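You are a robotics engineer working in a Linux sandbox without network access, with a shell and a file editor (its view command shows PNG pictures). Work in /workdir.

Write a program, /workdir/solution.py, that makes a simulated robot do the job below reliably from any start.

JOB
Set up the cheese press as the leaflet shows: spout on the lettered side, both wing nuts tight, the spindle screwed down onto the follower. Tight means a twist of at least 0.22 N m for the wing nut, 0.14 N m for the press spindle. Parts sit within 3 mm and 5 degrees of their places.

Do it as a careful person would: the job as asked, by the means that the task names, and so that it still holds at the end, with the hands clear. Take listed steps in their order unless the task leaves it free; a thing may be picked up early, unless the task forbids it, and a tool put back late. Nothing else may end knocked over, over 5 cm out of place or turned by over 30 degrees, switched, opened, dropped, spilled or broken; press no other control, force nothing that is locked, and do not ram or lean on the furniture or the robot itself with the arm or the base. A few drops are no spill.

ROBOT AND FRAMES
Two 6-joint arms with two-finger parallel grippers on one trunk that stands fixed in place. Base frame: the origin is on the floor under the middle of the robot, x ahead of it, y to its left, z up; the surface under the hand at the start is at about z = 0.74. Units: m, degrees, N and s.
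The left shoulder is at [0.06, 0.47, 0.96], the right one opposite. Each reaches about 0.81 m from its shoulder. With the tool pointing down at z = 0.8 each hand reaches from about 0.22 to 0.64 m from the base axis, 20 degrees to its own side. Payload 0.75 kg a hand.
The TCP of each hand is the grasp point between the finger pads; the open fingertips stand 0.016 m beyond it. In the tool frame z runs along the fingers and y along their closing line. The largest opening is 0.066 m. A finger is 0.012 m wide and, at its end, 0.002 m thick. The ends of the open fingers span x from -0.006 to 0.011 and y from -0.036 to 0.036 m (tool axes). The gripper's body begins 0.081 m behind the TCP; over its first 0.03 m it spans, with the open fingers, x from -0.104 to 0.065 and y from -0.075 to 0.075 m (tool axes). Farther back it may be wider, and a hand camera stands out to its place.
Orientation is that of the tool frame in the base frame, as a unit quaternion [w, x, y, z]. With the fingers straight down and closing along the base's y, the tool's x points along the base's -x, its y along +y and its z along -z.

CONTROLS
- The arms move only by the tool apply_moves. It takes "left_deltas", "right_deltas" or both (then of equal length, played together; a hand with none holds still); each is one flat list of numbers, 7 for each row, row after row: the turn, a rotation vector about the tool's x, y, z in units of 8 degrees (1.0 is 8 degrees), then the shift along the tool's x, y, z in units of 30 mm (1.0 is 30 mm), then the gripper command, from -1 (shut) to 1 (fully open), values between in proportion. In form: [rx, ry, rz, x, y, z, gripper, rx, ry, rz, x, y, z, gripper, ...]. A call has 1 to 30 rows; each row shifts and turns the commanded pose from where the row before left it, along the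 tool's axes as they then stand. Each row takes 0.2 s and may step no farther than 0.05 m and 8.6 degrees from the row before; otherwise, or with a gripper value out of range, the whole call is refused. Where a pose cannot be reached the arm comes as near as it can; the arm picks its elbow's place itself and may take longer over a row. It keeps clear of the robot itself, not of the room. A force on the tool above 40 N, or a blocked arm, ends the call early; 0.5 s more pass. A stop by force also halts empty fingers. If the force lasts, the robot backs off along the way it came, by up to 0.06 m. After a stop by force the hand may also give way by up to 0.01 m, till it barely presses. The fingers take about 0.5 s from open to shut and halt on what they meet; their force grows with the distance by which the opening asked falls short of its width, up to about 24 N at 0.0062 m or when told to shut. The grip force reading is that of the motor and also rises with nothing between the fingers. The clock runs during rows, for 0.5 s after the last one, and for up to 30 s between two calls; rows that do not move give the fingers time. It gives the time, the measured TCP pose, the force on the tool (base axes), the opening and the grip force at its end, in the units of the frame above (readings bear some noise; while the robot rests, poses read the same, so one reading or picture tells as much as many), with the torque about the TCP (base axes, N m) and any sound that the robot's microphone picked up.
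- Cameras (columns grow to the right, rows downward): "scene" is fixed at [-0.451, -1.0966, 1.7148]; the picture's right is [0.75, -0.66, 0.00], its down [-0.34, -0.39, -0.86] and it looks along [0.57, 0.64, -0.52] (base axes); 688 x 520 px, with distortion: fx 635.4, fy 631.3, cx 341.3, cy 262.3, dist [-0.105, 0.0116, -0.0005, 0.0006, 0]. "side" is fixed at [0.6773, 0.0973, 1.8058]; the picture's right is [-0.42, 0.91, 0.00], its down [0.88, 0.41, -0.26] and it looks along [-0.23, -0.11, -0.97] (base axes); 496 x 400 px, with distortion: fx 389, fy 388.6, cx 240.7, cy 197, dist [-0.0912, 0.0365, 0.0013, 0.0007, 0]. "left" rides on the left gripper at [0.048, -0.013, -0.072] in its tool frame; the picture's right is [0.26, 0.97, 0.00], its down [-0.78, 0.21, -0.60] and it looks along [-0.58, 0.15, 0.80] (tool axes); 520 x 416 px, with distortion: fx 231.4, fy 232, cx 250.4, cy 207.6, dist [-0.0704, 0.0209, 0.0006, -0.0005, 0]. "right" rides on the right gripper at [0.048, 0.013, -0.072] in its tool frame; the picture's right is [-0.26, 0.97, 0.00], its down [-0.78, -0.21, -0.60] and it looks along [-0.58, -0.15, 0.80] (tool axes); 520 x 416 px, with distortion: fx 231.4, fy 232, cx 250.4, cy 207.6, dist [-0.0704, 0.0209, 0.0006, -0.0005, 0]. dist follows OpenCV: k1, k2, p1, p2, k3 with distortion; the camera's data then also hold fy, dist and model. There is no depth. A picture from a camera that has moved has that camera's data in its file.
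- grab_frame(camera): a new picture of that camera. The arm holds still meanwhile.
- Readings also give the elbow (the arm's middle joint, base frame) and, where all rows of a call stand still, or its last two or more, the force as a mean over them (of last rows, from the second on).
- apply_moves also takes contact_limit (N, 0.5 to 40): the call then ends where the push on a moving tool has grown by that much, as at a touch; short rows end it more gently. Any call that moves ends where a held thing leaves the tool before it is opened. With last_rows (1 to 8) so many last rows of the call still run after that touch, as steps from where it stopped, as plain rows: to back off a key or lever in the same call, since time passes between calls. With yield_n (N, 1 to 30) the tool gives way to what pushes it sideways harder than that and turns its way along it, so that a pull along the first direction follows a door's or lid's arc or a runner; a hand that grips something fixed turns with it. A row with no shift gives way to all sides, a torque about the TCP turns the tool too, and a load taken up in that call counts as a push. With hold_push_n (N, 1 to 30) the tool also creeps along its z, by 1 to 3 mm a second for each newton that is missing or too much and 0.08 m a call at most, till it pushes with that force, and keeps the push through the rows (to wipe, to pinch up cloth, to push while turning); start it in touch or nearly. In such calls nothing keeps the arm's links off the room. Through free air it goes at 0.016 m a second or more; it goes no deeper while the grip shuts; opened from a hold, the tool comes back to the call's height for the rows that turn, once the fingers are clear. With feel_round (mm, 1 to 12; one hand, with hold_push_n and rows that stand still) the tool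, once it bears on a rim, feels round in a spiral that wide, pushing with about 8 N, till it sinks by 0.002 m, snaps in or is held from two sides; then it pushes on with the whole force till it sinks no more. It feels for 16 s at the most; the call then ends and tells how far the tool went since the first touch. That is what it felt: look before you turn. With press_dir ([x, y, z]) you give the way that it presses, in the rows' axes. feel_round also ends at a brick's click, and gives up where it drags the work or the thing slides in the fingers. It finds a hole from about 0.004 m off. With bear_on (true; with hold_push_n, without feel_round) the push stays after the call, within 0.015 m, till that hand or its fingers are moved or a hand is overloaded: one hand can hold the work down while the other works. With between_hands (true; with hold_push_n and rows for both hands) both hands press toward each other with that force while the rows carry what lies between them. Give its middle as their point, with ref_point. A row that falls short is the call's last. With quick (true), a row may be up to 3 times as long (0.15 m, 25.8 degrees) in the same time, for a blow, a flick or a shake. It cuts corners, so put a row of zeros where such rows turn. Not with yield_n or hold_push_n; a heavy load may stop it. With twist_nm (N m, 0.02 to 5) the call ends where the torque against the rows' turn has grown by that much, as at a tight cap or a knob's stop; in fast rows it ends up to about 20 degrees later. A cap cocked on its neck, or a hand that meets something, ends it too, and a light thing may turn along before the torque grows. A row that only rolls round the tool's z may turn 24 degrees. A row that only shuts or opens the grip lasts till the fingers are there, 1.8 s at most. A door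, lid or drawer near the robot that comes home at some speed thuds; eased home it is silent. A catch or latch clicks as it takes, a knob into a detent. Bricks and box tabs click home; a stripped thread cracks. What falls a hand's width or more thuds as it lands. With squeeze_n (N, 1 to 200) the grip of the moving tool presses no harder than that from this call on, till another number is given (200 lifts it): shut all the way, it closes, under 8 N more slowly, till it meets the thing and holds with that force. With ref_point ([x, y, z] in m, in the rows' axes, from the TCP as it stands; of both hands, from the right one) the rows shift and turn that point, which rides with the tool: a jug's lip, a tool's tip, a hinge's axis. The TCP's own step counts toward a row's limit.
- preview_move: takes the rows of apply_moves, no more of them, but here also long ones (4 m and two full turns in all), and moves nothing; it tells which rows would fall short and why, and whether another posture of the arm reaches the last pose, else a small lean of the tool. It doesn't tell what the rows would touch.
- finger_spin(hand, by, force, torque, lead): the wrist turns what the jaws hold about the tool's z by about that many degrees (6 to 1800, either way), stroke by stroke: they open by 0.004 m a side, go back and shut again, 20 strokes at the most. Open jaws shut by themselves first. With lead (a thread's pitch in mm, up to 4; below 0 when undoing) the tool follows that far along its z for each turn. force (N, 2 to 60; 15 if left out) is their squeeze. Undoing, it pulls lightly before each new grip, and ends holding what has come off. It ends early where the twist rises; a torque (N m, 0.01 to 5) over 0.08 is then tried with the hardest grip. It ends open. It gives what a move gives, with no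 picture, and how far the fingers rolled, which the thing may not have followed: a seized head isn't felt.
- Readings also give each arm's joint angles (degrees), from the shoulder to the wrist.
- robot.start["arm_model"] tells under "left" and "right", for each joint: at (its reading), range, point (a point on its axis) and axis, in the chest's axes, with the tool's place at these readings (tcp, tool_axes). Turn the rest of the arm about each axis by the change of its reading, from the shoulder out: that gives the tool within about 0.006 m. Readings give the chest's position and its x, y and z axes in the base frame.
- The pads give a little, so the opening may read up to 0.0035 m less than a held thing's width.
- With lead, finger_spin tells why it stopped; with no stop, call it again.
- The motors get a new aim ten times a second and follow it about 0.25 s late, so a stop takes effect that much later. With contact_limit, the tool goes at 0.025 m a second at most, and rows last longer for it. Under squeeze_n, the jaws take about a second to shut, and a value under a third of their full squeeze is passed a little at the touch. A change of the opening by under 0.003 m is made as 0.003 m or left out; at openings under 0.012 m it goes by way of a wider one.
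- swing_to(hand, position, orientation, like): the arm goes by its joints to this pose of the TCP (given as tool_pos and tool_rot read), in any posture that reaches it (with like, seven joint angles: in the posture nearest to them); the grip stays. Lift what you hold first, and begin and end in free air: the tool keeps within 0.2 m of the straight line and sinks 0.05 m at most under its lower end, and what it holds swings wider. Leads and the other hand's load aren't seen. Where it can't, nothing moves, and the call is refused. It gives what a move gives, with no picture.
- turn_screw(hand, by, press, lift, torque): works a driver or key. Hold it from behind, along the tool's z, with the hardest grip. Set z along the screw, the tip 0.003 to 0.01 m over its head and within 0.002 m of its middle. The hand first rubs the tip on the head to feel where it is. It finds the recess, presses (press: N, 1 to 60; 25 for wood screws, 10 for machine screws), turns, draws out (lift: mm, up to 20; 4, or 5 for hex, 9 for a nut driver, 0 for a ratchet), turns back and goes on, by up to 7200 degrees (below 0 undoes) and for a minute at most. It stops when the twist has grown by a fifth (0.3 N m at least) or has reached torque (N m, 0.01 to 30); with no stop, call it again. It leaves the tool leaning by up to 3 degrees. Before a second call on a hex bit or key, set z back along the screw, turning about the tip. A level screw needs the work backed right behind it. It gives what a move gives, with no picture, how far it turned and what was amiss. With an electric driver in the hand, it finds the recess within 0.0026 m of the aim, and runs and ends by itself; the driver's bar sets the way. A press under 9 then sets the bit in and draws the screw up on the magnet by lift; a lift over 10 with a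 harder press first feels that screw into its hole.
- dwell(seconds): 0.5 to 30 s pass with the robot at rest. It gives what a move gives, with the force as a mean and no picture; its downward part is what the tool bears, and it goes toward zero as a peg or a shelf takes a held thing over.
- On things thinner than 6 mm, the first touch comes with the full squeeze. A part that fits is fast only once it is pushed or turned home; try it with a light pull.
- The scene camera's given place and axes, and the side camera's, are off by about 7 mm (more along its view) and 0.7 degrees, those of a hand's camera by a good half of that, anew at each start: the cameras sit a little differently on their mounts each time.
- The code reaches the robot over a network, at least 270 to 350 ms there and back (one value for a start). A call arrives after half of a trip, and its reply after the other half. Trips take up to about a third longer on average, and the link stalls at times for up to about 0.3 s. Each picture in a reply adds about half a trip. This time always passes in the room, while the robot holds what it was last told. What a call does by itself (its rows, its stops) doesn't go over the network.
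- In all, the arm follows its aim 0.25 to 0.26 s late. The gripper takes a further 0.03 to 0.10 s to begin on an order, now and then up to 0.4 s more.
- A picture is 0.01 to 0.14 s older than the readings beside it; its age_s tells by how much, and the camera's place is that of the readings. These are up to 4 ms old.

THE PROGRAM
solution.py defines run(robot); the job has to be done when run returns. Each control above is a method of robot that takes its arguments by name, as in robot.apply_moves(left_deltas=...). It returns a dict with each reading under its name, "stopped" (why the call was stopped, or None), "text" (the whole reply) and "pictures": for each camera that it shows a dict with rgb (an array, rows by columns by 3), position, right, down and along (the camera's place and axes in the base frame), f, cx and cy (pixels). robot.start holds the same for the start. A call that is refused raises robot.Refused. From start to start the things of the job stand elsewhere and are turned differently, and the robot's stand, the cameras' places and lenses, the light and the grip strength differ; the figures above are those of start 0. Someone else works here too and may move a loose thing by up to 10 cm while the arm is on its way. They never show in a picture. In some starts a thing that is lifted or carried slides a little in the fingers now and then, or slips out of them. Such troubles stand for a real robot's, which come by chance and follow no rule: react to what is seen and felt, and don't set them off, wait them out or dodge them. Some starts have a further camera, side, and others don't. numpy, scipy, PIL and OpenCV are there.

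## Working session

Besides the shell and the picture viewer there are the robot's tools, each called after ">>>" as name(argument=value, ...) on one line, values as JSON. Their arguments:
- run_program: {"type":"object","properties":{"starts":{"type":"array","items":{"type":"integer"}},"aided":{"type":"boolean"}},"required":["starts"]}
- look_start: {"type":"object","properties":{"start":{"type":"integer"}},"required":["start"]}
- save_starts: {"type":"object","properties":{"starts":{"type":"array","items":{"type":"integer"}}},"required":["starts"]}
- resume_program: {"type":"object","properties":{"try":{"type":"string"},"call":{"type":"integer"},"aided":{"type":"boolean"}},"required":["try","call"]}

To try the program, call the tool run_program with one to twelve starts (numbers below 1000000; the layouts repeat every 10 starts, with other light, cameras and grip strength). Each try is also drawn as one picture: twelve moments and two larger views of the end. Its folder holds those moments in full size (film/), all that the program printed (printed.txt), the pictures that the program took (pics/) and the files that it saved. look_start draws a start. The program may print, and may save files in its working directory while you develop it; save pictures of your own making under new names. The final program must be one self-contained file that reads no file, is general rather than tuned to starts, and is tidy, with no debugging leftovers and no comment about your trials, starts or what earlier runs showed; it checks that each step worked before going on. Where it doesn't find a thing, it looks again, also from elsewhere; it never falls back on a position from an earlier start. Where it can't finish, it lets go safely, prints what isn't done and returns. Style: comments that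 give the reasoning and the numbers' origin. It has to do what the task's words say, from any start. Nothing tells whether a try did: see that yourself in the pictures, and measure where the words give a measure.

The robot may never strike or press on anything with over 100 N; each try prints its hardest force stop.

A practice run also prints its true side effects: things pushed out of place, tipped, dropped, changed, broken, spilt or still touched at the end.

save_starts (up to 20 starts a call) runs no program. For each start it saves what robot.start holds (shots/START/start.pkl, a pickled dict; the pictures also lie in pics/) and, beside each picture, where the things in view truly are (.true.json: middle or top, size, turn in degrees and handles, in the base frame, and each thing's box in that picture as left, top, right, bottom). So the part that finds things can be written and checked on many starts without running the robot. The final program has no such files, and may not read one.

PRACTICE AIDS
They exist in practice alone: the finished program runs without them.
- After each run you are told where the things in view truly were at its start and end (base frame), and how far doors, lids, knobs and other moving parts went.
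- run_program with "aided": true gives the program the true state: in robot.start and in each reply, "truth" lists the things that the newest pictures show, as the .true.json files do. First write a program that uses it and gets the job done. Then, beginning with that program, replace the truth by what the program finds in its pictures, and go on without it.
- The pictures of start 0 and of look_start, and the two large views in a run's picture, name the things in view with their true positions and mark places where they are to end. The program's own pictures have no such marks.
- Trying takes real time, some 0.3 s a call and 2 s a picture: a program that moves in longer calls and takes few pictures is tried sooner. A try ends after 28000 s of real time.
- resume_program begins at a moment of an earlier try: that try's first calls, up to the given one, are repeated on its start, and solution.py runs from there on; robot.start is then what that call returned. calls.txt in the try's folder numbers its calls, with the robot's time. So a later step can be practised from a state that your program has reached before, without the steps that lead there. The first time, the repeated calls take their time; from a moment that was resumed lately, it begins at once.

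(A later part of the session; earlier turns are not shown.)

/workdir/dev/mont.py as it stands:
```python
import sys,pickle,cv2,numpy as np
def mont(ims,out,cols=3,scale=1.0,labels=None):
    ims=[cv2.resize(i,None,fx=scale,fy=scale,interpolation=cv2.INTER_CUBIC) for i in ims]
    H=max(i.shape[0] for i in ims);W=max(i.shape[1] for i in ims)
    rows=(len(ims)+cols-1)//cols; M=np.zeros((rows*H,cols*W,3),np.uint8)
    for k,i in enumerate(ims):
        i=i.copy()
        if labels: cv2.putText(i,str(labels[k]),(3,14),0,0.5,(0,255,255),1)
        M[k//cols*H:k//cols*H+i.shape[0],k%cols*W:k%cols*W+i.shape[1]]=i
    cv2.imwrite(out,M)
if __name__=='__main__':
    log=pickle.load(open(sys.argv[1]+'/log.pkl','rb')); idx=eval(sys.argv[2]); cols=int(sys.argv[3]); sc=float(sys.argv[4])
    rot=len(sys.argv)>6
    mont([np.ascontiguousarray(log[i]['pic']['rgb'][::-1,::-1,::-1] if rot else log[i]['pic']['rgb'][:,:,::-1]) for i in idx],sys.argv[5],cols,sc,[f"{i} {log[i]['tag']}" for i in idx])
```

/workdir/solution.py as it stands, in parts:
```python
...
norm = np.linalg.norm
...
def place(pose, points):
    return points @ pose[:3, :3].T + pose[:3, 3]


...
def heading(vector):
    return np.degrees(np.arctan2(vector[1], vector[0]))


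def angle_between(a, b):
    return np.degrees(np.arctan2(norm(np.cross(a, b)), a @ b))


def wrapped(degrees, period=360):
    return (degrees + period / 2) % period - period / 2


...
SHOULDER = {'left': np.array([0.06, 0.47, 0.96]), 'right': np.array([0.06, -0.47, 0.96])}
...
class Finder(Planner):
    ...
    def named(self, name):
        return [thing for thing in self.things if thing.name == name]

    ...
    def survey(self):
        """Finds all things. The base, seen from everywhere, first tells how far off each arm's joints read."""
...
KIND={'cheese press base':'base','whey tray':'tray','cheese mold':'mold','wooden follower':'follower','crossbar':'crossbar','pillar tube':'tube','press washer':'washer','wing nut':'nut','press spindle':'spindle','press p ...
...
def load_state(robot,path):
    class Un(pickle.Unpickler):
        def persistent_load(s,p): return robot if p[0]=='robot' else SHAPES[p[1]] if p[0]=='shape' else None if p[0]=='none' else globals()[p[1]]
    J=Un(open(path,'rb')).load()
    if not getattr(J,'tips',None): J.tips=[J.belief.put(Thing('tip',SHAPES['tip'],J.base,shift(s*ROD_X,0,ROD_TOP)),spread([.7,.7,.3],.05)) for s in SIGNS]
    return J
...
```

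```bash
cd /workdir; cat src/h_drag.py src/j_job.py dev/e5.py dev/e9.py dev/tail.py
```

```text
# ------------------------------------------------------- bringing the base near

# Pulled by one rod, the base trails like a cart whose axle lies this far behind that rod (measured).
TRAIL = 0.209
# How far from its shoulder an upright tool gets with ease at the height of the nuts. The filled mold is the
# heaviest part; much beyond the second distance the shoulder cannot lift it.
UPRIGHT_REACH, LADEN_REACH = 0.51, 0.55


def ground_points(things):
    """The things' outlines on the table, on a 1.5 cm grid."""
    return np.unique((np.vstack([place(t.pose, t.shape.skin)[:, :2] for t in things]) / 0.015).round(), axis=0) * 0.015


def base_room(rods, points, platform=True):
    """For pairs of rod places (n, 2, 2), the base's distance from the points and the robot's platform."""
    middle, along = rods.mean(1), (rods[:, 1] - rods[:, 0]) / (2 * ROD_X)
    across = along[:, ::-1] * [-1, 1]
    out = [np.maximum(abs(way @ points.T - (way * middle).sum(1)[:, None]) - half, 0)
           for way, half in zip((along, across), BASE_HALF)]
    rear = middle[:, 0] - np.maximum(BASE_HALF[0] * abs(along[:, 0]) + BASE_HALF[1] * abs(across[:, 0]),
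                                     SPOUT_LENGTH * across[:, 0] + 0.014 * abs(along[:, 0]))
    return np.minimum(np.hypot(*out).min(1), rear - PLATFORM_EDGE if platform else np.inf)


def too_far_from_right(rods):
    """The right hand works on both rods."""
    return np.maximum(norm(rods - SHOULDER['right'][:2], axis=2).max(1) - UPRIGHT_REACH, 0)


def too_far_from_left(rods):
    """The left hand works on the base's middle. What is gained for the right hand now saves pulls later."""
    return np.maximum(norm(rods.mean(1) - SHOULDER['left'][:2], axis=1) - LADEN_REACH, 0) + 0.2 * too_far_from_right(rods)


def dragged(rods, pulled, steps):
    """The rods' places after each of the steps (n, 2), by which the rod with that index (n) is pulled."""
    every = np.arange(len(rods))
    hitch = rods[every, pulled]
    axle = hitch + (rods[every, 1 - pulled] - hitch) * TRAIL / (2 * ROD_X)
    for step in steps:
        hitch = hitch + step
        back = (axle - hitch) / norm(axle - hitch, axis=1, keepdims=True)
        axle, rods = hitch + TRAIL * back, rods.copy()
        rods[every, pulled], rods[every, 1 - pulled] = hitch, hitch + 2 * ROD_X * back
        yield rods


def can_pull(rods, pulled, laden):
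    """For each shoulder, whether a leaning tool gets at the rod; it cannot lean over the mold."""
    hitch = rods[np.arange(len(rods)), pulled]
    arms = hitch - np.array([shoulder[None, :2] for shoulder in SHOULDER.values()])
    reach = norm(arms, axis=2)
    behind = (arms * (hitch - rods.mean(1))).sum(2) / (reach * ROD_X)
    return (reach > 0.25) & (reach < 0.69) & ((behind < 0.6) | (not laden))


def plan_drags(start, points, too_far, laden, possible):
    """A beam search for a few straight pulls: a list of (rod index, the places that both rods pass).

    The costly test whether a hand can make the pull is put to the first one only."""
    def misfit(rods):
        return too_far(rods) + 0.5 * np.maximum(0.03 - base_room(rods, points), 0) + (base_room(rods, points) < 0.008)

    moves = np.array([(k, length * np.cos(a), length * np.sin(a)) for k in (0, 1)
                      for a in np.arange(24) * np.pi / 12 for length in (0.02, 0.04, 0.07, 0.1, 0.14, 0.19, 0.25)])
    grid = np.mgrid[0.27:0.52:0.012, -0.22:0.15:0.02, 0:2 * np.pi:np.pi / 12].reshape(3, -1).T
    goals = grid[:, None, :2] + np.c_[np.cos(grid[:, 2]), np.sin(grid[:, 2])][:, None] * [[-ROD_X], [ROD_X]]
    misfits = misfit(goals)
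    goals = cKDTree(goals[misfits < misfits.min() + 0.004].reshape(-1, 4))
    beam, plans, found = start[None], [[]], [(misfit(start[None])[0], [])]
    for count in range(1, 7):
        # Each further pull has to gain 6 mm.
        if min(score for score, _ in found) < misfits.min() + 0.006 * count:
            break
        parent, move = np.repeat(np.arange(len(beam)), len(moves)), np.tile(moves, (len(beam), 1))
        pulled = move[:, 0].astype(int)
        # Pushing would jack-knife.
        keep = ((beam[parent, pulled] - beam[parent, 1 - pulled]) * move[:, 1:]).sum(1) > -0.7 * ROD_X * norm(move[:, 1:], axis=1)
        parent, move, pulled = parent[keep], move[keep], pulled[keep]
        ways = np.array(list(dragged(beam[parent], pulled, [move[:, 1:] / 10] * 10)))
        needed = np.minimum(0.016, base_room(beam, points)[parent] - 0.002)
        free = np.flatnonzero(np.all([base_room(rods, points) > needed for rods in ways[1::2]], 0)
                              & (can_pull(beam[parent], pulled, laden) & can_pull(ways[-1], pulled, laden)).any(0))
        order = free[np.argsort(goals.query(ways[-1, free].reshape(-1, 4))[0])]
        order = order[np.sort(np.unique((ways[-1, order] / 0.025).round(), axis=0, return_index=True)[1])][:120]
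        if not len(order):
            break
        beam, plans = ways[-1, order], [plans[parent[k]] + [(pulled[k], ways[:, k])] for k in order]
        found += zip(misfit(beam) + 0.006 * count, plans)
    tested = set()
    for _, plan in sorted(found, key=lambda scored: scored[0]):
        if not plan or plan[0][1].tobytes() not in tested and possible(*plan[0]):
            return plan
        tested.add(plan[0][1].tobytes())
# --------------------------------------------------------------------- the job

class Job(Worker):
    def fetch(self, hand, thing, grasps, seats, rise=HOVER):
        """Picks the thing up so that it can be put at one of the seats on the base; returns grasp and seat."""
        choice = self.choose(hand, thing, grasps, [self.base.pose @ seat for seat in seats], rise)
        if choice is None:
            raise Trouble(f'no grasp for the {thing.name}')
        seat = inv(self.base.pose) @ choice[1]
        self.take(hand, thing, choice[0])
        hand.move(raised(hand.pose, HOVER))
        self.look(hand, thing)
        return choice[0], seat

    def lower(self, hand, goal, floor=0.0, step=0.006):
        """Brings the held thing down in stages till it is at the floor or rests on something; returns its height.

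        In free air the reading of the upward force stays within 4 N; a stage that is not followed adds 6 N."""
        def height():
            return hand.pose[2, 3] - goal(0)[2, 3]

        least = np.inf
        while height() > floor + 0.0005:
            before = height()
            hand.move(goal(max(before - step, floor - 0.002)), 0.003, touching=True)
            least = min(least, hand.force[2], 2)
            say('  down', err(goal(0) @ hand.held.local, hand.held.pose), hand.force)
            if hand.force[2] > least + 5 and before - height() < step / 2 or hand.force[2] > least + 12:
                break
        return height()

    def set_in(self, hand, thing, grasps, seats, entry):
        """Lowers a part with a loose fit into its seat, whose mouth is so high."""
        grasp, seat = self.fetch(hand, thing, grasps, seats, entry + 0.025)

        def goal(height):
            return raised(self.base.pose @ seat, height) @ inv(thing.local)

        self.travel(hand, goal(entry + 0.025))
        self.look(hand, thing)
        for _ in range(4):
            hand.settle(goal(entry + 0.01), 0.003)
            self.look(hand, thing)
            hand.settle(goal(entry + 0.005), 0.0012, thing.local[:3, 3], 4)
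            say('above', err(self.base.pose @ seat, thing.pose))
            if self.lower(hand, goal, 0.004) < 0.0055:
                break
            hand.relax()
        self.look(hand, thing)
        for _ in range(5):
            hand.settle(goal(0.003), 0.001, thing.local[:3, 3], 3)
            self.lower(hand, goal, 0.0005)
            if norm((thing.pose - self.base.pose @ seat)[:2, 3]) < 0.001:
                break
        hand.relax()
        self.release(hand, grasp.opening, self.base)
        hand.grip(FULL_GAP)
        self.look(hand, thing)
        say('seated', thing.name, err(seat, thing.local))

    def free_spots(self, hand, poses, points, ignore):
        """Of these poses (heights and turns), shifted over the table near the hand, those with most room."""
        near = cKDTree(np.vstack([points, ground_points([t for t in self.things if t is not ignore])]))
        spots = []
        for pose, x, y in itertools.product(poses, np.arange(0.26, 0.55, 0.03), np.arange(-0.62, 0.63, 0.03)):
            if 0.28 < norm([x, y] - SHOULDER[hand.side][:2]) < 0.48:
                outline = place(pose, ignore.shape.skin[::8])[:, :2] + [x, y]
                room = min(near.query(outline)[0].min(), outline[:, 0].min() - PLATFORM_EDGE, 0.68 - abs(outline[:, 1]).max())
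                spots.append((min(room, 0.09) - 0.03 * norm([x, y] - ignore.pose[:2, 3]), shift(x, y, 0) @ pose))
        return [pose for _, pose in sorted(spots, key=lambda spot: -spot[0])[:12]]

    def put_aside(self, hand, thing, grasps, points):
        spots = self.free_spots(hand, [shift(0, 0, TABLE) @ yaw for yaw in YAWS[::2]], points, thing)
        grasp, spot = self.choose(hand, thing, grasps, spots)
        self.take(hand, thing, grasp)
        hand.move(raised(hand.pose, HOVER))
        self.travel(hand, raised(spot, HOVER) @ inv(thing.local))
        self.look(hand)
        hand.move(raised(spot, -0.003) @ inv(thing.local), 0.005, touching=True)
        hand.relax()
        self.release(hand, grasp.opening)
        self.look(hand)

    def rods(self):
        return place(self.base.pose, np.outer(SIGNS, ROD_X * X))[:, :2]

    def base_at(self, rods):
        return shift(*rods.mean(0), self.base.local[2, 3]) @ turn(Z, heading(rods[1] - rods[0]))

    def pull(self, index, way, ignore=()):
        """The hand and its poses for pulling that rod along the way, or None.

        The rod creeps out of the pads as it turns between them, unless the pull is along their closing line."""
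        base, start = self.base, self.base.local
        poses = [start] + [self.base_at(rods) for rods in way]
        hitch = np.array([SIGNS[index] * ROD_X, 0, 0.095])
        course = heading(way[-1, index] - way[0, index])
        turned = wrapped(heading(poses[-1][:2, 0]) - heading(start[:2, 0]))

        def crowding(hand, tools):
            room = np.inf
            for k in (0, 10, 5):
                base.local, angles = poses[k], hand.aim(tools[k])
                others = self.obstacles(hand, ignore, other_hand=False)
                room = min(room, 0 if angles is None else self.room_at(hand, angles, others, 0.05))
                if room < 0.003:
                    break
            base.local = start
            return 2 * np.exp(-room / 0.01) if room > 0.003 else np.inf

        options = []
        for hand, azimuth, lean, swing in itertools.product(self.hands, AZIMUTHS, (35, 45, 55), range(-60, 61, 20)):
            azimuths = azimuth + np.linspace(0, swing, len(poses))
            if max(strain(hand.side, shift(place(poses[k], hitch)) @ pointing(azimuths[k], lean)) for k in (0, -1)) < np.inf:
                tools = [shift(place(pose, hitch)) @ pointing(a, lean) @ shift(0, 0, 0.004) for pose, a in zip(poses, azimuths)]
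                creep = np.mean(np.cos(np.radians(azimuths - course)) ** 2) + abs(swing - turned) / 120
                options.append((max(strain(hand.side, tool) for tool in tools[::2]) + 0.6 * creep,
                                functools.partial(crowding, hand, tools), (hand, tools)))
        return cheapest(options)

    def drag(self, index, way):
        """Pulls the base by one rod, and follows it in the pictures till it is there or the rod is about to be lost."""
        base, (hand, tools) = self.base, self.pull(index, way)
        self.withdraw(self.other(hand))
        grasp = Grasp(inv(base.pose) @ tools[0], 0.0077, 0.05, 0)
        self.reach(hand, base, grasp)
        hand.grip(0)
        stride = int(np.clip(0.04 / norm(twist_between(*tools[:2])[:3]), 1, 5))
        for tool in tools[stride:-1:stride] + tools[-1:] * 2:
            before = hand.pose
            stopped = hand.move(tool, touching=True)
            step = (hand.pose - before)[None, :2, 3]
            base.local = self.base_at(list(dragged(self.rods()[None], np.array([index]), [step / 5] * 5))[-1][0])
            self.belief.fade(base, 1, spread([80, 80, 0], [0, 0, 60]) * (norm(step) + 0.01) * (3 if stopped else 1))
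            guess = base.pose
            self.look(hand, base)
            creep = norm(self.rods()[index] - (hand.pose @ shift(0, 0, -0.004))[:2, 3])
            say('drag', err(tool, hand.pose), 'corr', err(guess, base.pose), 'creep', round(creep * 1000, 1), hand.gap, hand.force)
            if stopped or abs(hand.gap - grasp.width) > 0.0015 or creep > 0.008:
                break
        hand.relax()
        hand.grip(FULL_GAP)
        self.belief.fade(base, 1, spread([2, 2, 0], [0, 0, 1]))
        hand.move(raised(hand.pose, HOVER) @ shift(0, 0, -0.03))
        self.look(hand, base)

    def bring_near(self, too_far):
        crossbar = self.named('crossbar')[0]
        for _ in range(12):
            loose = [thing for thing in self.things if not thing.parent and thing not in (self.base, crossbar)]
            laden = any(thing.parent is self.base for thing in self.things)
            plan = plan_drags(self.rods(), ground_points(loose), too_far, laden, functools.partial(self.pull, ignore=[crossbar]))
            say('plan', [(int(k), way[-1].mean(0).round(3)) for k, way in plan])
            if not plan:
                return
            swept = np.vstack([way for _, way in plan])
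            if base_room(swept, ground_points([crossbar]), False).min() < 0.02 or not self.pull(*plan[0]):
                self.withdraw(self.left)
                self.put_aside(self.right, crossbar, CROSSBAR_GRASPS, np.mgrid[0.2:0.5:0.02, -0.35:0.3:0.02].reshape(2, -1).T)
            self.drag(*plan[0])


def run(robot):
    robot=Logged(robot);J=Dev(robot)
    try:
        try: J.survey()
        except Trouble as e: say('TROUBLE',e)
        N={t.name:t for t in J.things}
        say([(t.name,t.pose[:3,3].round(3)) for t in J.things])
        J.read_lettering();say('base yaw',heading(J.base.pose[:3,0]))
        save_state(J,'survey')
        J.again(J.bring_near,too_far_from_left)
        save_state(J,'nearleft')
        J.withdraw(J.right)
        J.again(J.set_in,J.left,N['tray'],TRAY_GRASPS,[shift(0,0,BASE_TOP)],.013)
        save_state(J,'tray')
        J.again(J.set_in,J.left,N['mold'],MOLD_GRASPS,[shift(0,0,.0385)@y for y in YAWS],.017)
        save_state(J,'mold')
        J.again(J.set_in,J.left,N['follower'],FOLLOWER_GRASPS,[shift(0,0,.097)@y for y in YAWS],.0265)
        save_state(J,'filled')
        J.again(J.bring_near,too_far_from_right)
        J.withdraw(J.left)
        save_state(J,'near')
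    except Exception: say(traceback.format_exc())
    dev_end()
def tube(J,thing,k):
    hand,left=J.right,J.left;entry=ROD_TOP-BASE_TOP;tip=J.tips[k]
    grasp,seat=J.again(J.fetch,hand,thing,TUBE_GRASPS,[shift(SIGNS[k]*ROD_X,0,BASE_TOP)@y for y in YAWS],entry+.015)
    def spot(): return tip.pose@shift(0,0,-ROD_TOP)@shift(0,0,BASE_TOP)@shift(-seat[:3,3])@seat
    goal=lambda h,a=0: raised(spot(),h)@turn(Z,a)@inv(thing.local)
    def report(tag): say(tag,err(spot(),thing.pose),hand.force,hand.gap,true(J,thing))
    J.travel(hand,goal(entry+.02));J.look(hand,thing)
    J.watch(hand,tip.pose[:3,3],[goal(h) for h in (0,.06,.12)]);J.look(left,thing);report('hover')
    hand.move(goal(entry+.012));J.look(hand,thing);J.look(left,thing);off=np.zeros(3)
    for peck in range(10):
        hand.dab(shift(off)@goal(entry),.01,.002);J.look(left,thing);J.look(hand,thing);report('peck')
        e=(thing.pose-spot())[:3,3]*[1,1,0]
        if norm(e)<.0013:
            hand.press(goal(entry-.018),10);J.look(left,thing);report('pressed')
            if (thing.pose-spot())[2,3]<entry-.0045: break
            hand.relax()
        off-=.8*e
    else: raise Trouble('not on')
    hand.relax();J.release(hand,.034,J.base,rise=.034);hand.grip(.012);J.look(left,thing);J.look(hand,thing);report('free')
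    R=raised(spot(),0)@grasp.local;R[:3,3]=0
    tipoff=shift(-PAD_X,0,-.0162)
    top=thing.pose@shift(0,0,TUBE_LENGTH)
    hand.dab(shift(top[:3,3])@R@tipoff,.008,.002);J.look(hand,thing);report('touch')
    for h in (.135,.11,.06,0):
        hand.press(shift((spot()@shift(0,0,TUBE_LENGTH+h))[:3,3])@R@tipoff,30,.003 if h==0 else 0);report('pushed')
        J.belief.fade(thing,1,spread([1,1,3],1));thing.local=inv(J.base.pose)@shift(0,0,(hand.pose@inv(tipoff))[2,3]-TUBE_LENGTH-spot()[2,3])@spot();J.look(left,thing);report('seen')
    hand.relax();hand.move(raised(hand.pose,.06));hand.grip(FULL_GAP);J.look(hand,thing)
    say('seated',err(seat,thing.local),true(J,thing));J.withdraw(left)
def run(robot):
    robot=Logged(robot);J=resumed(robot,'near')
    T=sorted(J.named('tube'),key=lambda t:t.pose[1,3])
    for t,k in ((T[0],1),(T[1],0)):
        try: tube(J,t,k)
        except Exception: say(traceback.format_exc());break
    save_state(J,'tubes')
    dev_end()

# ===== dev hooks =====
import pickle,time,traceback,os,base64,zlib
np.set_printoptions(precision=4, suppress=True, linewidth=200)
LOG=[];NGRAB=[0];TXT=open('dev.txt','w');T0=time.time()
def say(*a):
    print(f'[{len(LOG)}]',*a,file=TXT,flush=True)
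class Logged:
    def __init__(s,robot): s.r=robot; s.start=robot.start; s.Refused=robot.Refused; s.truth={}; s.t=0
    def __getattr__(s,name):
        f=getattr(s.r,name)
        def call(**k):
            r=f(**k); LOG.append((name,k,{a:b for a,b in r.items() if a!='pictures'})); NGRAB[0]+=name=='grab_frame'; s.t=r.get('t',s.t); s.last=r
            if r.get('stopped'): say('STOPPED',name,r['stopped'])
            return r
        return call
def dev_end():
    pickle.dump(LOG,open('log.pkl','wb'));pickle.dump(SNAPS,open('snaps.pkl','wb')); say('end',round(time.time()-T0),'s real', round(time.process_time()),'cpu')
import io
def save_state(job,name):
    ids={id(v):('shape',k) for k,v in SHAPES.items()};ids[id(GRIPPER)]=('g','GRIPPER')
    class Pk(pickle.Pickler):
        def persistent_id(s,o):
            if o is job.robot: return ('robot',0)
            if isinstance(o,type) and globals().get(o.__name__) is o: return ('g',o.__name__)
            if isinstance(o,View): return ('none',0)
            return ids.get(id(o))
    with open(name+'.state','wb') as f: Pk(f).dump(job)
    say('CHECKPOINT',name,'call',len(LOG))
def load_state(robot,path):
    class Un(pickle.Unpickler):
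        def persistent_load(s,p): return robot if p[0]=='robot' else SHAPES[p[1]] if p[0]=='shape' else None if p[0]=='none' else globals()[p[1]]
    J=Un(open(path,'rb')).load()
    if not getattr(J,'tips',None): J.tips=[J.belief.put(Thing('tip',SHAPES['tip'],J.base,shift(s*ROD_X,0,ROD_TOP)),spread([.7,.7,.3],.05)) for s in SIGNS]
    return J
NPIC=[0];SNAPS=[]
def snap(job,view): return dict(grab=NGRAB[0],call=len(LOG),side=view.hand.side,camera=view.camera.pose.copy(),hand=view.hand.pose.copy(),gap=view.hand.gap,angles=view.angles.copy(),things=[(t.name,t.pose.copy(),t.parent and t.parent.name) for t in job.things+job.tips],fits={job.things.index(t):q for t,q in getattr(view,'fits',{}).items() if t in job.things})
def shot(job,view,tag=''):
    NPIC[0]+=1;im=overlay(view,[(t.shape,t.pose) for t in job.things],[(t.shape,t.pose) for t in job.tips]);os.makedirs('o',exist_ok=True)
    cv2.putText(im,f'{NPIC[0]} c{len(LOG)} {view.hand.side} {tag}',(4,20),0,.7,(0,255,255),2);cv2.imwrite(f'o/{NPIC[0]:03d}.jpg',im)
    SNAPS.append(snap(job,view))
    say('look',NPIC[0],view.hand.side,tag,' '.join(f'{t.name[:3]}{q*100:.0f}' for t,q in getattr(view,'fits',{}).items()))
def err(a,b):
    t=twist_between(a,b);return f'{(t[:3]*1000).round(1)} {np.degrees(t[3:]).round(1)}'
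class Dev(Job):
    def look(s,hand,*a,view=None):
        v=Job.look(s,hand,*a,view=view)
        if view is None: shot(s,v)
        return v
    def take(s,hand,thing,grasp):
        say('TAKE',thing.name,hand.side,'lean',round(angle_between((thing.pose@grasp.local)[:3,2],-Z)),hand.aim(thing.pose@grasp.local))
        Job.take(s,hand,thing,grasp);say('took',hand.gap,err(inv(grasp.local),thing.local))
    def again(s,step,*a):
        for k in range(3):
            try: return step(*a)
            except Trouble as e:
                say('TROUBLE',e)
                if k==2: raise
                for h in s.hands:
                    if h.held: raise
                for h in s.hands:
                    if h.gap<.06: h.grip(FULL_GAP)
                for t in s.things:
                    if t.lost: s.find(min(s.hands,key=lambda h:norm(h.pose[:3,3]-t.pose[:3,3])),t);say('found',t.name,t.pose[:3,3])
def true(J,thing):
    c=[t for t in J.robot.last.get('truth') or [] if KIND[t['name']]==thing.name]
    if not c: return '-'
    t=min(c,key=lambda t:norm(np.array(t['centre'])-place(thing.pose,thing.shape.middle)));return f"TRUE {t['centre'][:2]} z{(t['foot_top_z'][0]-TABLE)*1000:.0f}-{(t['foot_top_z'][1]-TABLE)*1000:.0f} yaw{t['yaw']:.0f} tilt{t['tilt']}"
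def resumed(robot,name):
    import glob
    if not robot.start: return load_state(robot,os.environ.get('STATE') or sorted(glob.glob(f'/workdir/runs/*_start20/{name}.state'))[-1])
    best=None
    for f in sorted(glob.glob(f'/workdir/runs/*/{name}.state'))[::-1]:
        try: J=load_state(robot,f)
        except Exception: continue
        d=max(abs(h.angles-h.read_angles(robot.start)).max() for h in J.hands)
        if best is None or d<best[0]-.02: best=(d,f,J)
    say('state',best[:2]);return best[2]
```

```bash
cd /workdir; tail -3 runs/019_start20/calls.txt; ls runs | tail -30; ls runs/019_start20; cat dev/off.py dev/build.sh dev/om.py dev/tt.py; python3 - <<'E'
import pickle
L=pickle.load(open('runs/019_start20/log.pkl','rb'))
print(len(L))
for n,k,r in L[::-1]:
    if r.get('truth'):
        for t in r['truth']: print(t)
        break
E
```

```text
733 1376.8 s apply_moves
734 1377.2 s grab_frame
735 1384.0 s apply_moves
008_start1
009_start5
010_start0
010_start5
010_start8
011_start0
011_start1
011_start4
011_start6
012_start0
012_start1
012_start4
012_start6
013_start20
013_start21
013_start22
013_start23
013_start24
013_start25
013_start26
013_start27
013_start28
013_start29
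014_start20
015_start20
016_start20
017_start20
018_start20
019_start20
020_start27
calls.txt
dev.txt
film
film.png
log.pkl
o
pics
printed.txt
snaps.pkl
solution.py
tubes.state
# loads the dev build offline with a kinematic stand-in robot; pictures are blank, so only logic is tested
import sys,os,numpy as np
os.makedirs('/tmp/off',exist_ok=True);os.chdir('/tmp/off')
exec(compile(open('/workdir/solution.py').read(),'solution.py','exec'))
class Fake:
    Refused=KeyError
    def __init__(s): s.start={};s.J=None
    def reply(s):
        r=dict(stopped=None,text='',t=0)
        for h,M in s.pose.items():
            r[h+'_tool_pos']=M[:3,3].tolist();r[h+'_tool_rot']=np.roll(Rotation.from_matrix(M[:3,:3]).as_quat(),1).tolist();q=joint_angles(h,M)
            r[h+'_joint angles']=np.insert(q*JOINT_SIGN[h],2,0).tolist();r[h+'_finger_gap']=s.gap[h];r[h+'_wrist_force']=[0,0,0];r[h+'_ft_torque']=[0,0,0]
        return r
    def apply_moves(s,**k):
        for hand in s.J.hands:
            h=hand.side
            if h+'_deltas' in k:
                for row in np.reshape(k[h+'_deltas'],(-1,7)):
                    assert norm(row[3:6])*.03<.05 and (norm(row[:3])*8<8.6 or norm(row[:2])<1e-6 and abs(row[2])<3),row
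                    s.cmd[h]=s.cmd[h]@nudged(np.eye(4),np.r_[row[3:6]*.03,np.radians(row[:3]*8)]);s.gap[h]=max(.033*(row[6]+1),s.width)
                if 'feel_round' in k: s.cmd[h]=raised(s.cmd[h],-.008)
                q=joint_angles(h,s.cmd[h]);s.pose[h]=chain(h,q+hand.friction(q)[0])[2]
        return s.reply()
F=Fake();F.width=0;_load=load_state
def load_state(robot,path):
    J=F.J=_load(robot,path);F.pose={h.side:chain(h.side,h.angles)[2] for h in J.hands};F.cmd={h.side:chain(h.side,h.command)[2] for h in J.hands};F.gap={h.side:h.gap for h in J.hands};return J
class V: pass
def look(s,hand,*a,view=None):
    v=V();v.fits={t:1 for t in s.things};v.hand=hand;v.eye=hand.camera.pose[:3,3];return v
Dev.look=look;_take=Dev.take
def take(s,hand,thing,grasp,*a,**k): F.width=grasp.width;_take(s,hand,thing,grasp,*a,**k)
Dev.take=take
run(F);print(open('dev.txt').read()[-int(sys.argv[1]) if len(sys.argv)>1 else -2500:])
#!/bin/sh
# usage: build.sh [experiment file]  -> dev solution.py
cd /workdir; cat src/*.py dev/draw.py dev/tail.py "$@" > solution.py; python3 -m py_compile solution.py
python3 dev/lint.py
import sys,cv2,glob
sys.path.insert(0,'/workdir/dev')
from mont import mont
# om.py run "idx list" cols scale
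run=glob.glob(f'/workdir/runs/{sys.argv[1]}*')[0];idx=eval(sys.argv[2]);fs=sorted(glob.glob(run+'/o/*.jpg'))
mont([cv2.imread(fs[i-1] if i>0 else fs[i]) for i in idx],'/workdir/v/o.png',int(sys.argv[3]),float(sys.argv[4]))
from devlib import *
# tt.py run kinds [a b]: changes of the truth over the calls
run=os.path.basename(glob.glob(f'/workdir/runs/{sys.argv[1]}*')[0]);L=pickle.load(open(f'/workdir/runs/{run}/log.pkl','rb'));kinds=sys.argv[2].split(',');seen={}
a,b=(int(sys.argv[3]),int(sys.argv[4])) if len(sys.argv)>3 else (0,1e9)
for i,(n,k,r) in enumerate(L):
    for t in r.get('truth') or []:
        key=(KIND[t['name']],tuple(np.round(t['centre'],3)),round(t['yaw']))
        if key[0] in kinds and key not in seen:
            seen[key]=1
            if a<=i+1<=b: print(i+1,key[0],t['centre'],t['foot_top_z'],t['yaw'],t['tilt'],{x:y for x,y in t.items() if x not in('name','centre','foot_top_z','yaw','tilt','size','box','top')} if len(sys.argv)>5 else '')
182
{'name': 'cheese press base', 'centre': [0.337, -0.129, 0.843], 'size': [0.24, 0.16, 0.206], 'yaw': -103.0, 'tilt': 0, 'foot_top_z': [0.74, 0.945]}
{'name': 'whey tray', 'centre': [0.317, -0.122, 0.785], 'size': [0.124, 0.167, 0.02], 'yaw': -103.0, 'tilt': 0, 'foot_top_z': [0.775, 0.795]}
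{'name': 'cheese mold', 'centre': [0.337, -0.129, 0.821], 'size': [0.096, 0.096, 0.085], 'yaw': 53.0, 'tilt': 0, 'foot_top_z': [0.779, 0.864]}
{'name': 'wooden follower', 'centre': [0.338, -0.128, 0.859], 'size': [0.087, 0.087, 0.045], 'yaw': 60.0, 'tilt': 0, 'foot_top_z': [0.837, 0.882]}
{'name': 'crossbar', 'centre': [0.534, -0.532, 0.75], 'size': [0.23, 0.034, 0.02], 'yaw': 0.0, 'tilt': 0, 'foot_top_z': [0.74, 0.76]}
{'name': 'pillar tube', 'centre': [0.359, -0.036, 0.837], 'size': [0.02, 0.019, 0.124], 'yaw': -45.0, 'tilt': 0, 'foot_top_z': [0.775, 0.899]}
{'name': 'press washer', 'centre': [0.473, -0.22, 0.762], 'size': [0.026, 0.025, 0.004], 'yaw': -90.0, 'tilt': 0, 'foot_top_z': [0.76, 0.764]}
{'name': 'pillar tube', 'centre': [0.315, -0.221, 0.837], 'size': [0.02, 0.019, 0.124], 'yaw': -32.0, 'tilt': 0, 'foot_top_z': [0.775, 0.9]}
{'name': 'press washer', 'centre': [0.473, -0.29, 0.762], 'size': [0.026, 0.025, 0.004], 'yaw': -90.0, 'tilt': 0, 'foot_top_z': [0.76, 0.764]}
{'name': 'wing nut', 'centre': [0.663, -0.318, 0.749], 'size': [0.046, 0.017, 0.023], 'yaw': -20.0, 'tilt': 90, 'foot_top_z': [0.74, 0.757]}
{'name': 'wing nut', 'centre': [0.4, -0.378, 0.749], 'size': [0.046, 0.017, 0.023], 'yaw': 153.0, 'tilt': 90, 'foot_top_z': [0.74, 0.757]}
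{'name': 'press spindle', 'centre': [0.669, -0.203, 0.754], 'size': [0.044, 0.044, 0.074], 'yaw': -47.0, 'tilt': 74, 'foot_top_z': [0.716, 0.792]}
{'name': 'press parts board', 'centre': [0.53, -0.3, 0.762], 'size': [0.22, 0.18, 0.045], 'yaw': -90.0, 'tilt': 0, 'foot_top_z': [0.74, 0.785]}
```

```bash
cd /workdir; grep -h STOPPED runs/013_*/dev.txt runs/019*/dev.txt runs/020*/dev.txt | cut -c1-160 | sed 's/^\[[0-9]*\]//' | sort | uniq -c | sort -rn | head; cat dev/devlib.py | head -40; cat > dev/s1.py <<'E'
import sys,os,glob
os.makedirs('/tmp/off',exist_ok=True);os.chdir('/tmp/off')
exec(compile(open('/workdir/solution.py').read(),'solution.py','exec'))
for k in range(20,30):
    J=load_state(None,f'/workdir/runs/013_start{k}/survey.state')
    L=pickle.load(open(f'/workdir/runs/013_start{k}/log.pkl','rb'))
    T={}
    for n,a,r in L[:40]:
        for t in r.get('truth') or []:
            if KIND[t['name']] in('nut','spindle'): T[tuple(np.round(t['centre'][:2],2))]=t
    for t in J.named('nut')+J.named('spindle'):
        P=t.pose;m=place(P,t.shape.middle);u=min(T.values(),key=lambda u:norm(m-u['centre']))
        out=heading(m[:2]-SHOULDER['right'][:2])
        print(k,t.name,m.round(3),'d %.2f dl %.2f'%(norm(m[:2]-SHOULDER['right'][:2]),norm(m[:2]-SHOULDER['left'][:2])),'foot az rel %4.0f'%wrapped(heading(-P[:2,2])-out),'tilt %.0f roll %.0f'%(angle_between(P[:3,2],Z),np.degrees(np.arcsin(P[2,0]))),'| true',u['tilt'],u['foot_top_z'],u['centre'][2],round(1000*norm(m-u['centre'])))
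E
python3 dev/s1.py
```

```text
import sys,pickle,time,glob,json,os
sys.path.insert(0,'/workdir/dev')
for _f in sorted(glob.glob('/workdir/src/*.py')): exec(compile(open(_f).read(),_f,'exec'))
exec(open('/workdir/dev/draw.py').read())
from mont import mont
np.set_printoptions(precision=4, suppress=True, linewidth=200)
def load_pic(png):
    d=json.load(open(png[:-4]+'.json')); d['rgb']=np.ascontiguousarray(cv2.imread(png)[:,:,::-1]); return d
def run_pics(run): return [f for f in sorted(glob.glob(f'/workdir/runs/{run}/pics/*.png'),key=lambda f:int(os.path.basename(f).split('_')[0])) if not os.path.basename(f).startswith('000')]
def rpose(r,h):
    M=shift(r[h+'_tool_pos']);M[:3,:3]=Rotation.from_quat(np.roll(r[h+'_tool_rot'],-1)).as_matrix();return M
def after_rows(M,d):
    out=[]
    for row in np.reshape(d,(-1,7)):
        M=M@nudged(np.eye(4),np.r_[row[3:6]*.03,np.radians(row[:3]*8)]);out.append(M)
    return out
class FakeRobot: pass
def run_truth(run):
    L=pickle.load(open(f'/workdir/runs/{run}/log.pkl','rb'));T={}
    for n,k,r in L:
        for t in r.get('truth') or []: T.setdefault((t['name'],tuple(np.round(t['centre'],2))),t)
    return list(T.values())
def snaps(run):
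    run=os.path.basename(glob.glob(f'/workdir/runs/{run}*')[0]);S=pickle.load(open(f'/workdir/runs/{run}/snaps.pkl','rb'))
    F=run_pics(run);F=F[len(F)-sum(n=='grab_frame' for n,_,_ in pickle.load(open(f'/workdir/runs/{run}/log.pkl','rb'))):]
    for k,s in enumerate(S): s['file']=F[s.get('grab',k+1)-1]
    return S
def snap_view(s):
    v=View(load_pic(s['file']),Thing('cam',None,None,s['camera']));v.cover(fingers_shape(round(s['gap'],3)),s['hand']);return v
def fit_shape(make,par,free,data,prior=spread(2,2),rounds=(4,3,3,2,2,1.5,1.5),psig=.002):
    """data: list of [view,pose,blockers]; refines the poses in place and returns the parameters"""
    par=dict(par)
    for reach in rounds:
        sh=make(**par).done();alt=[make(**{**par,k:par[k]+1e-6}).done() for k in free];n=len(free);H=np.eye(n)/psig**2;g=np.zeros(n);keep=[];Q=[]
        for d in data:
            v,M,bl=d[:3];eye=place(inv(M),v.eye);L=sh.rounded(*sh.outline(eye),eye);P,uv,nr=v.outline(sh,M,bl)
            if len(P)<10: continue
            idx=cKDTree(place(M,L)).query(P)[1];A=[]
            for a in alt:
                La=a.rounded(*a.outline(eye),eye);A.append(((v.project(place(M,La[idx]))-uv)*nr).sum(1)*1e6 if len(La)==len(L) else np.zeros(len(P)))
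20 nut [ 0.395 -0.377  0.749] d 0.35 dl 0.91 foot az rel -133 tilt 89 roll -2 | true 90 [0.74, 0.757] 0.749 5
20 nut [ 0.658 -0.314  0.749] d 0.62 dl 0.99 foot az rel   58 tilt 102 roll 18 | true 90 [0.74, 0.757] 0.749 6
20 spindle [ 0.635 -0.188  0.762] d 0.64 dl 0.87 foot az rel   -5 tilt 92 roll -3 | true 90 [0.75, 0.794] 0.772 13
21 nut [ 0.404 -0.242  0.749] d 0.41 dl 0.79 foot az rel  -50 tilt 91 roll -5 | true 90 [0.74, 0.757] 0.749 2
21 nut [ 0.607 -0.434  0.758] d 0.55 dl 1.06 foot az rel   77 tilt 89 roll 5 | true 90 [0.75, 0.767] 0.759 2
21 spindle [ 0.403 -0.396  0.761] d 0.35 dl 0.93 foot az rel -106 tilt 89 roll -1 | true 90 [0.74, 0.784] 0.762 3
22 nut [ 0.547 -0.473  0.748] d 0.49 dl 1.06 foot az rel  -74 tilt 90 roll -3 | true 90 [0.74, 0.757] 0.749 3
22 nut [ 0.367 -0.293  0.749] d 0.35 dl 0.82 foot az rel  156 tilt 93 roll -2 | true 90 [0.74, 0.757] 0.749 1
22 spindle [ 0.685 -0.159  0.76 ] d 0.70 dl 0.89 foot az rel  171 tilt 89 roll -0 | true 90 [0.74, 0.784] 0.762 2
23 nut [ 0.66 -0.25  0.75] d 0.64 dl 0.94 foot az rel   75 tilt 107 roll -13 | true 90 [0.74, 0.757] 0.749 4
23 nut [ 0.455 -0.194  0.75 ] d 0.48 dl 0.77 foot az rel   37 tilt 89 roll 14 | true 90 [0.735, 0.763] 0.749 3
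23 spindle [ 0.608 -0.43   0.753] d 0.55 dl 1.05 foot az rel -175 tilt 73 roll 1 | true 74 [0.716, 0.792] 0.754 4
24 nut [ 0.392 -0.259  0.749] d 0.39 dl 0.80 foot az rel  136 tilt 87 roll 0 | true 90 [0.74, 0.757] 0.749 5
24 nut [ 0.614 -0.442  0.748] d 0.56 dl 1.07 foot az rel -167 tilt 93 roll 6 | true 90 [0.74, 0.757] 0.749 8
24 spindle [ 0.675 -0.2    0.761] d 0.67 dl 0.91 foot az rel   40 tilt 89 roll -2 | true 90 [0.74, 0.784] 0.762 7
25 nut [ 0.646 -0.199  0.748] d 0.65 dl 0.89 foot az rel  160 tilt 92 roll -3 | true 90 [0.74, 0.757] 0.749 4
25 nut [ 0.41  -0.152  0.749] d 0.47 dl 0.71 foot az rel  -97 tilt 90 roll 5 | true 90 [0.74, 0.757] 0.749 3
25 spindle [ 0.457 -0.349  0.771] d 0.42 dl 0.91 foot az rel   88 tilt 88 roll 1 | true 90 [0.75, 0.794] 0.772 3
26 nut [ 0.626 -0.39   0.749] d 0.57 dl 1.03 foot az rel  145 tilt 86 roll 0 | true 90 [0.74, 0.757] 0.749 5
26 nut [ 0.361 -0.416  0.748] d 0.31 dl 0.94 foot az rel  168 tilt 88 roll 5 | true 90 [0.74, 0.757] 0.749 4
26 spindle [ 0.321 -0.32   0.753] d 0.30 dl 0.83 foot az rel  174 tilt 73 roll -0 | true 74 [0.716, 0.792] 0.754 5
27 nut [ 0.405 -0.327  0.748] d 0.37 dl 0.87 foot az rel  163 tilt 90 roll -3 | true 90 [0.74, 0.757] 0.749 2
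27 nut [ 0.601 -0.393  0.749] d 0.55 dl 1.02 foot az rel -147 tilt 89 roll -1 | true 90 [0.74, 0.757] 0.749 2
27 spindle [ 0.505 -0.387  0.762] d 0.45 dl 0.97 foot az rel   95 tilt 90 roll -0 | true 90 [0.74, 0.784] 0.762 3
28 nut [ 0.487 -0.464  0.748] d 0.43 dl 1.03 foot az rel   30 tilt 88 roll -2 | true 90 [0.74, 0.757] 0.749 2
28 nut [ 0.478 -0.398  0.758] d 0.42 dl 0.96 foot az rel  -88 tilt 88 roll 2 | true 90 [0.75, 0.767] 0.759 3
28 spindle [ 0.651 -0.301  0.762] d 0.61 dl 0.97 foot az rel  126 tilt 90 roll -0 | true 90 [0.74, 0.784] 0.762 2
29 nut [ 0.484 -0.451  0.749] d 0.42 dl 1.01 foot az rel  174 tilt 87 roll -4 | true 90 [0.74, 0.757] 0.749 4
29 nut [ 0.57  -0.417  0.749] d 0.51 dl 1.02 foot az rel  116 tilt 124 roll 2 | true 126 [0.735, 0.762] 0.748 4
29 spindle [ 0.69  -0.276  0.754] d 0.66 dl 0.98 foot az rel -113 tilt 75 roll 0 | true 74 [0.716, 0.792] 0.754 5
```

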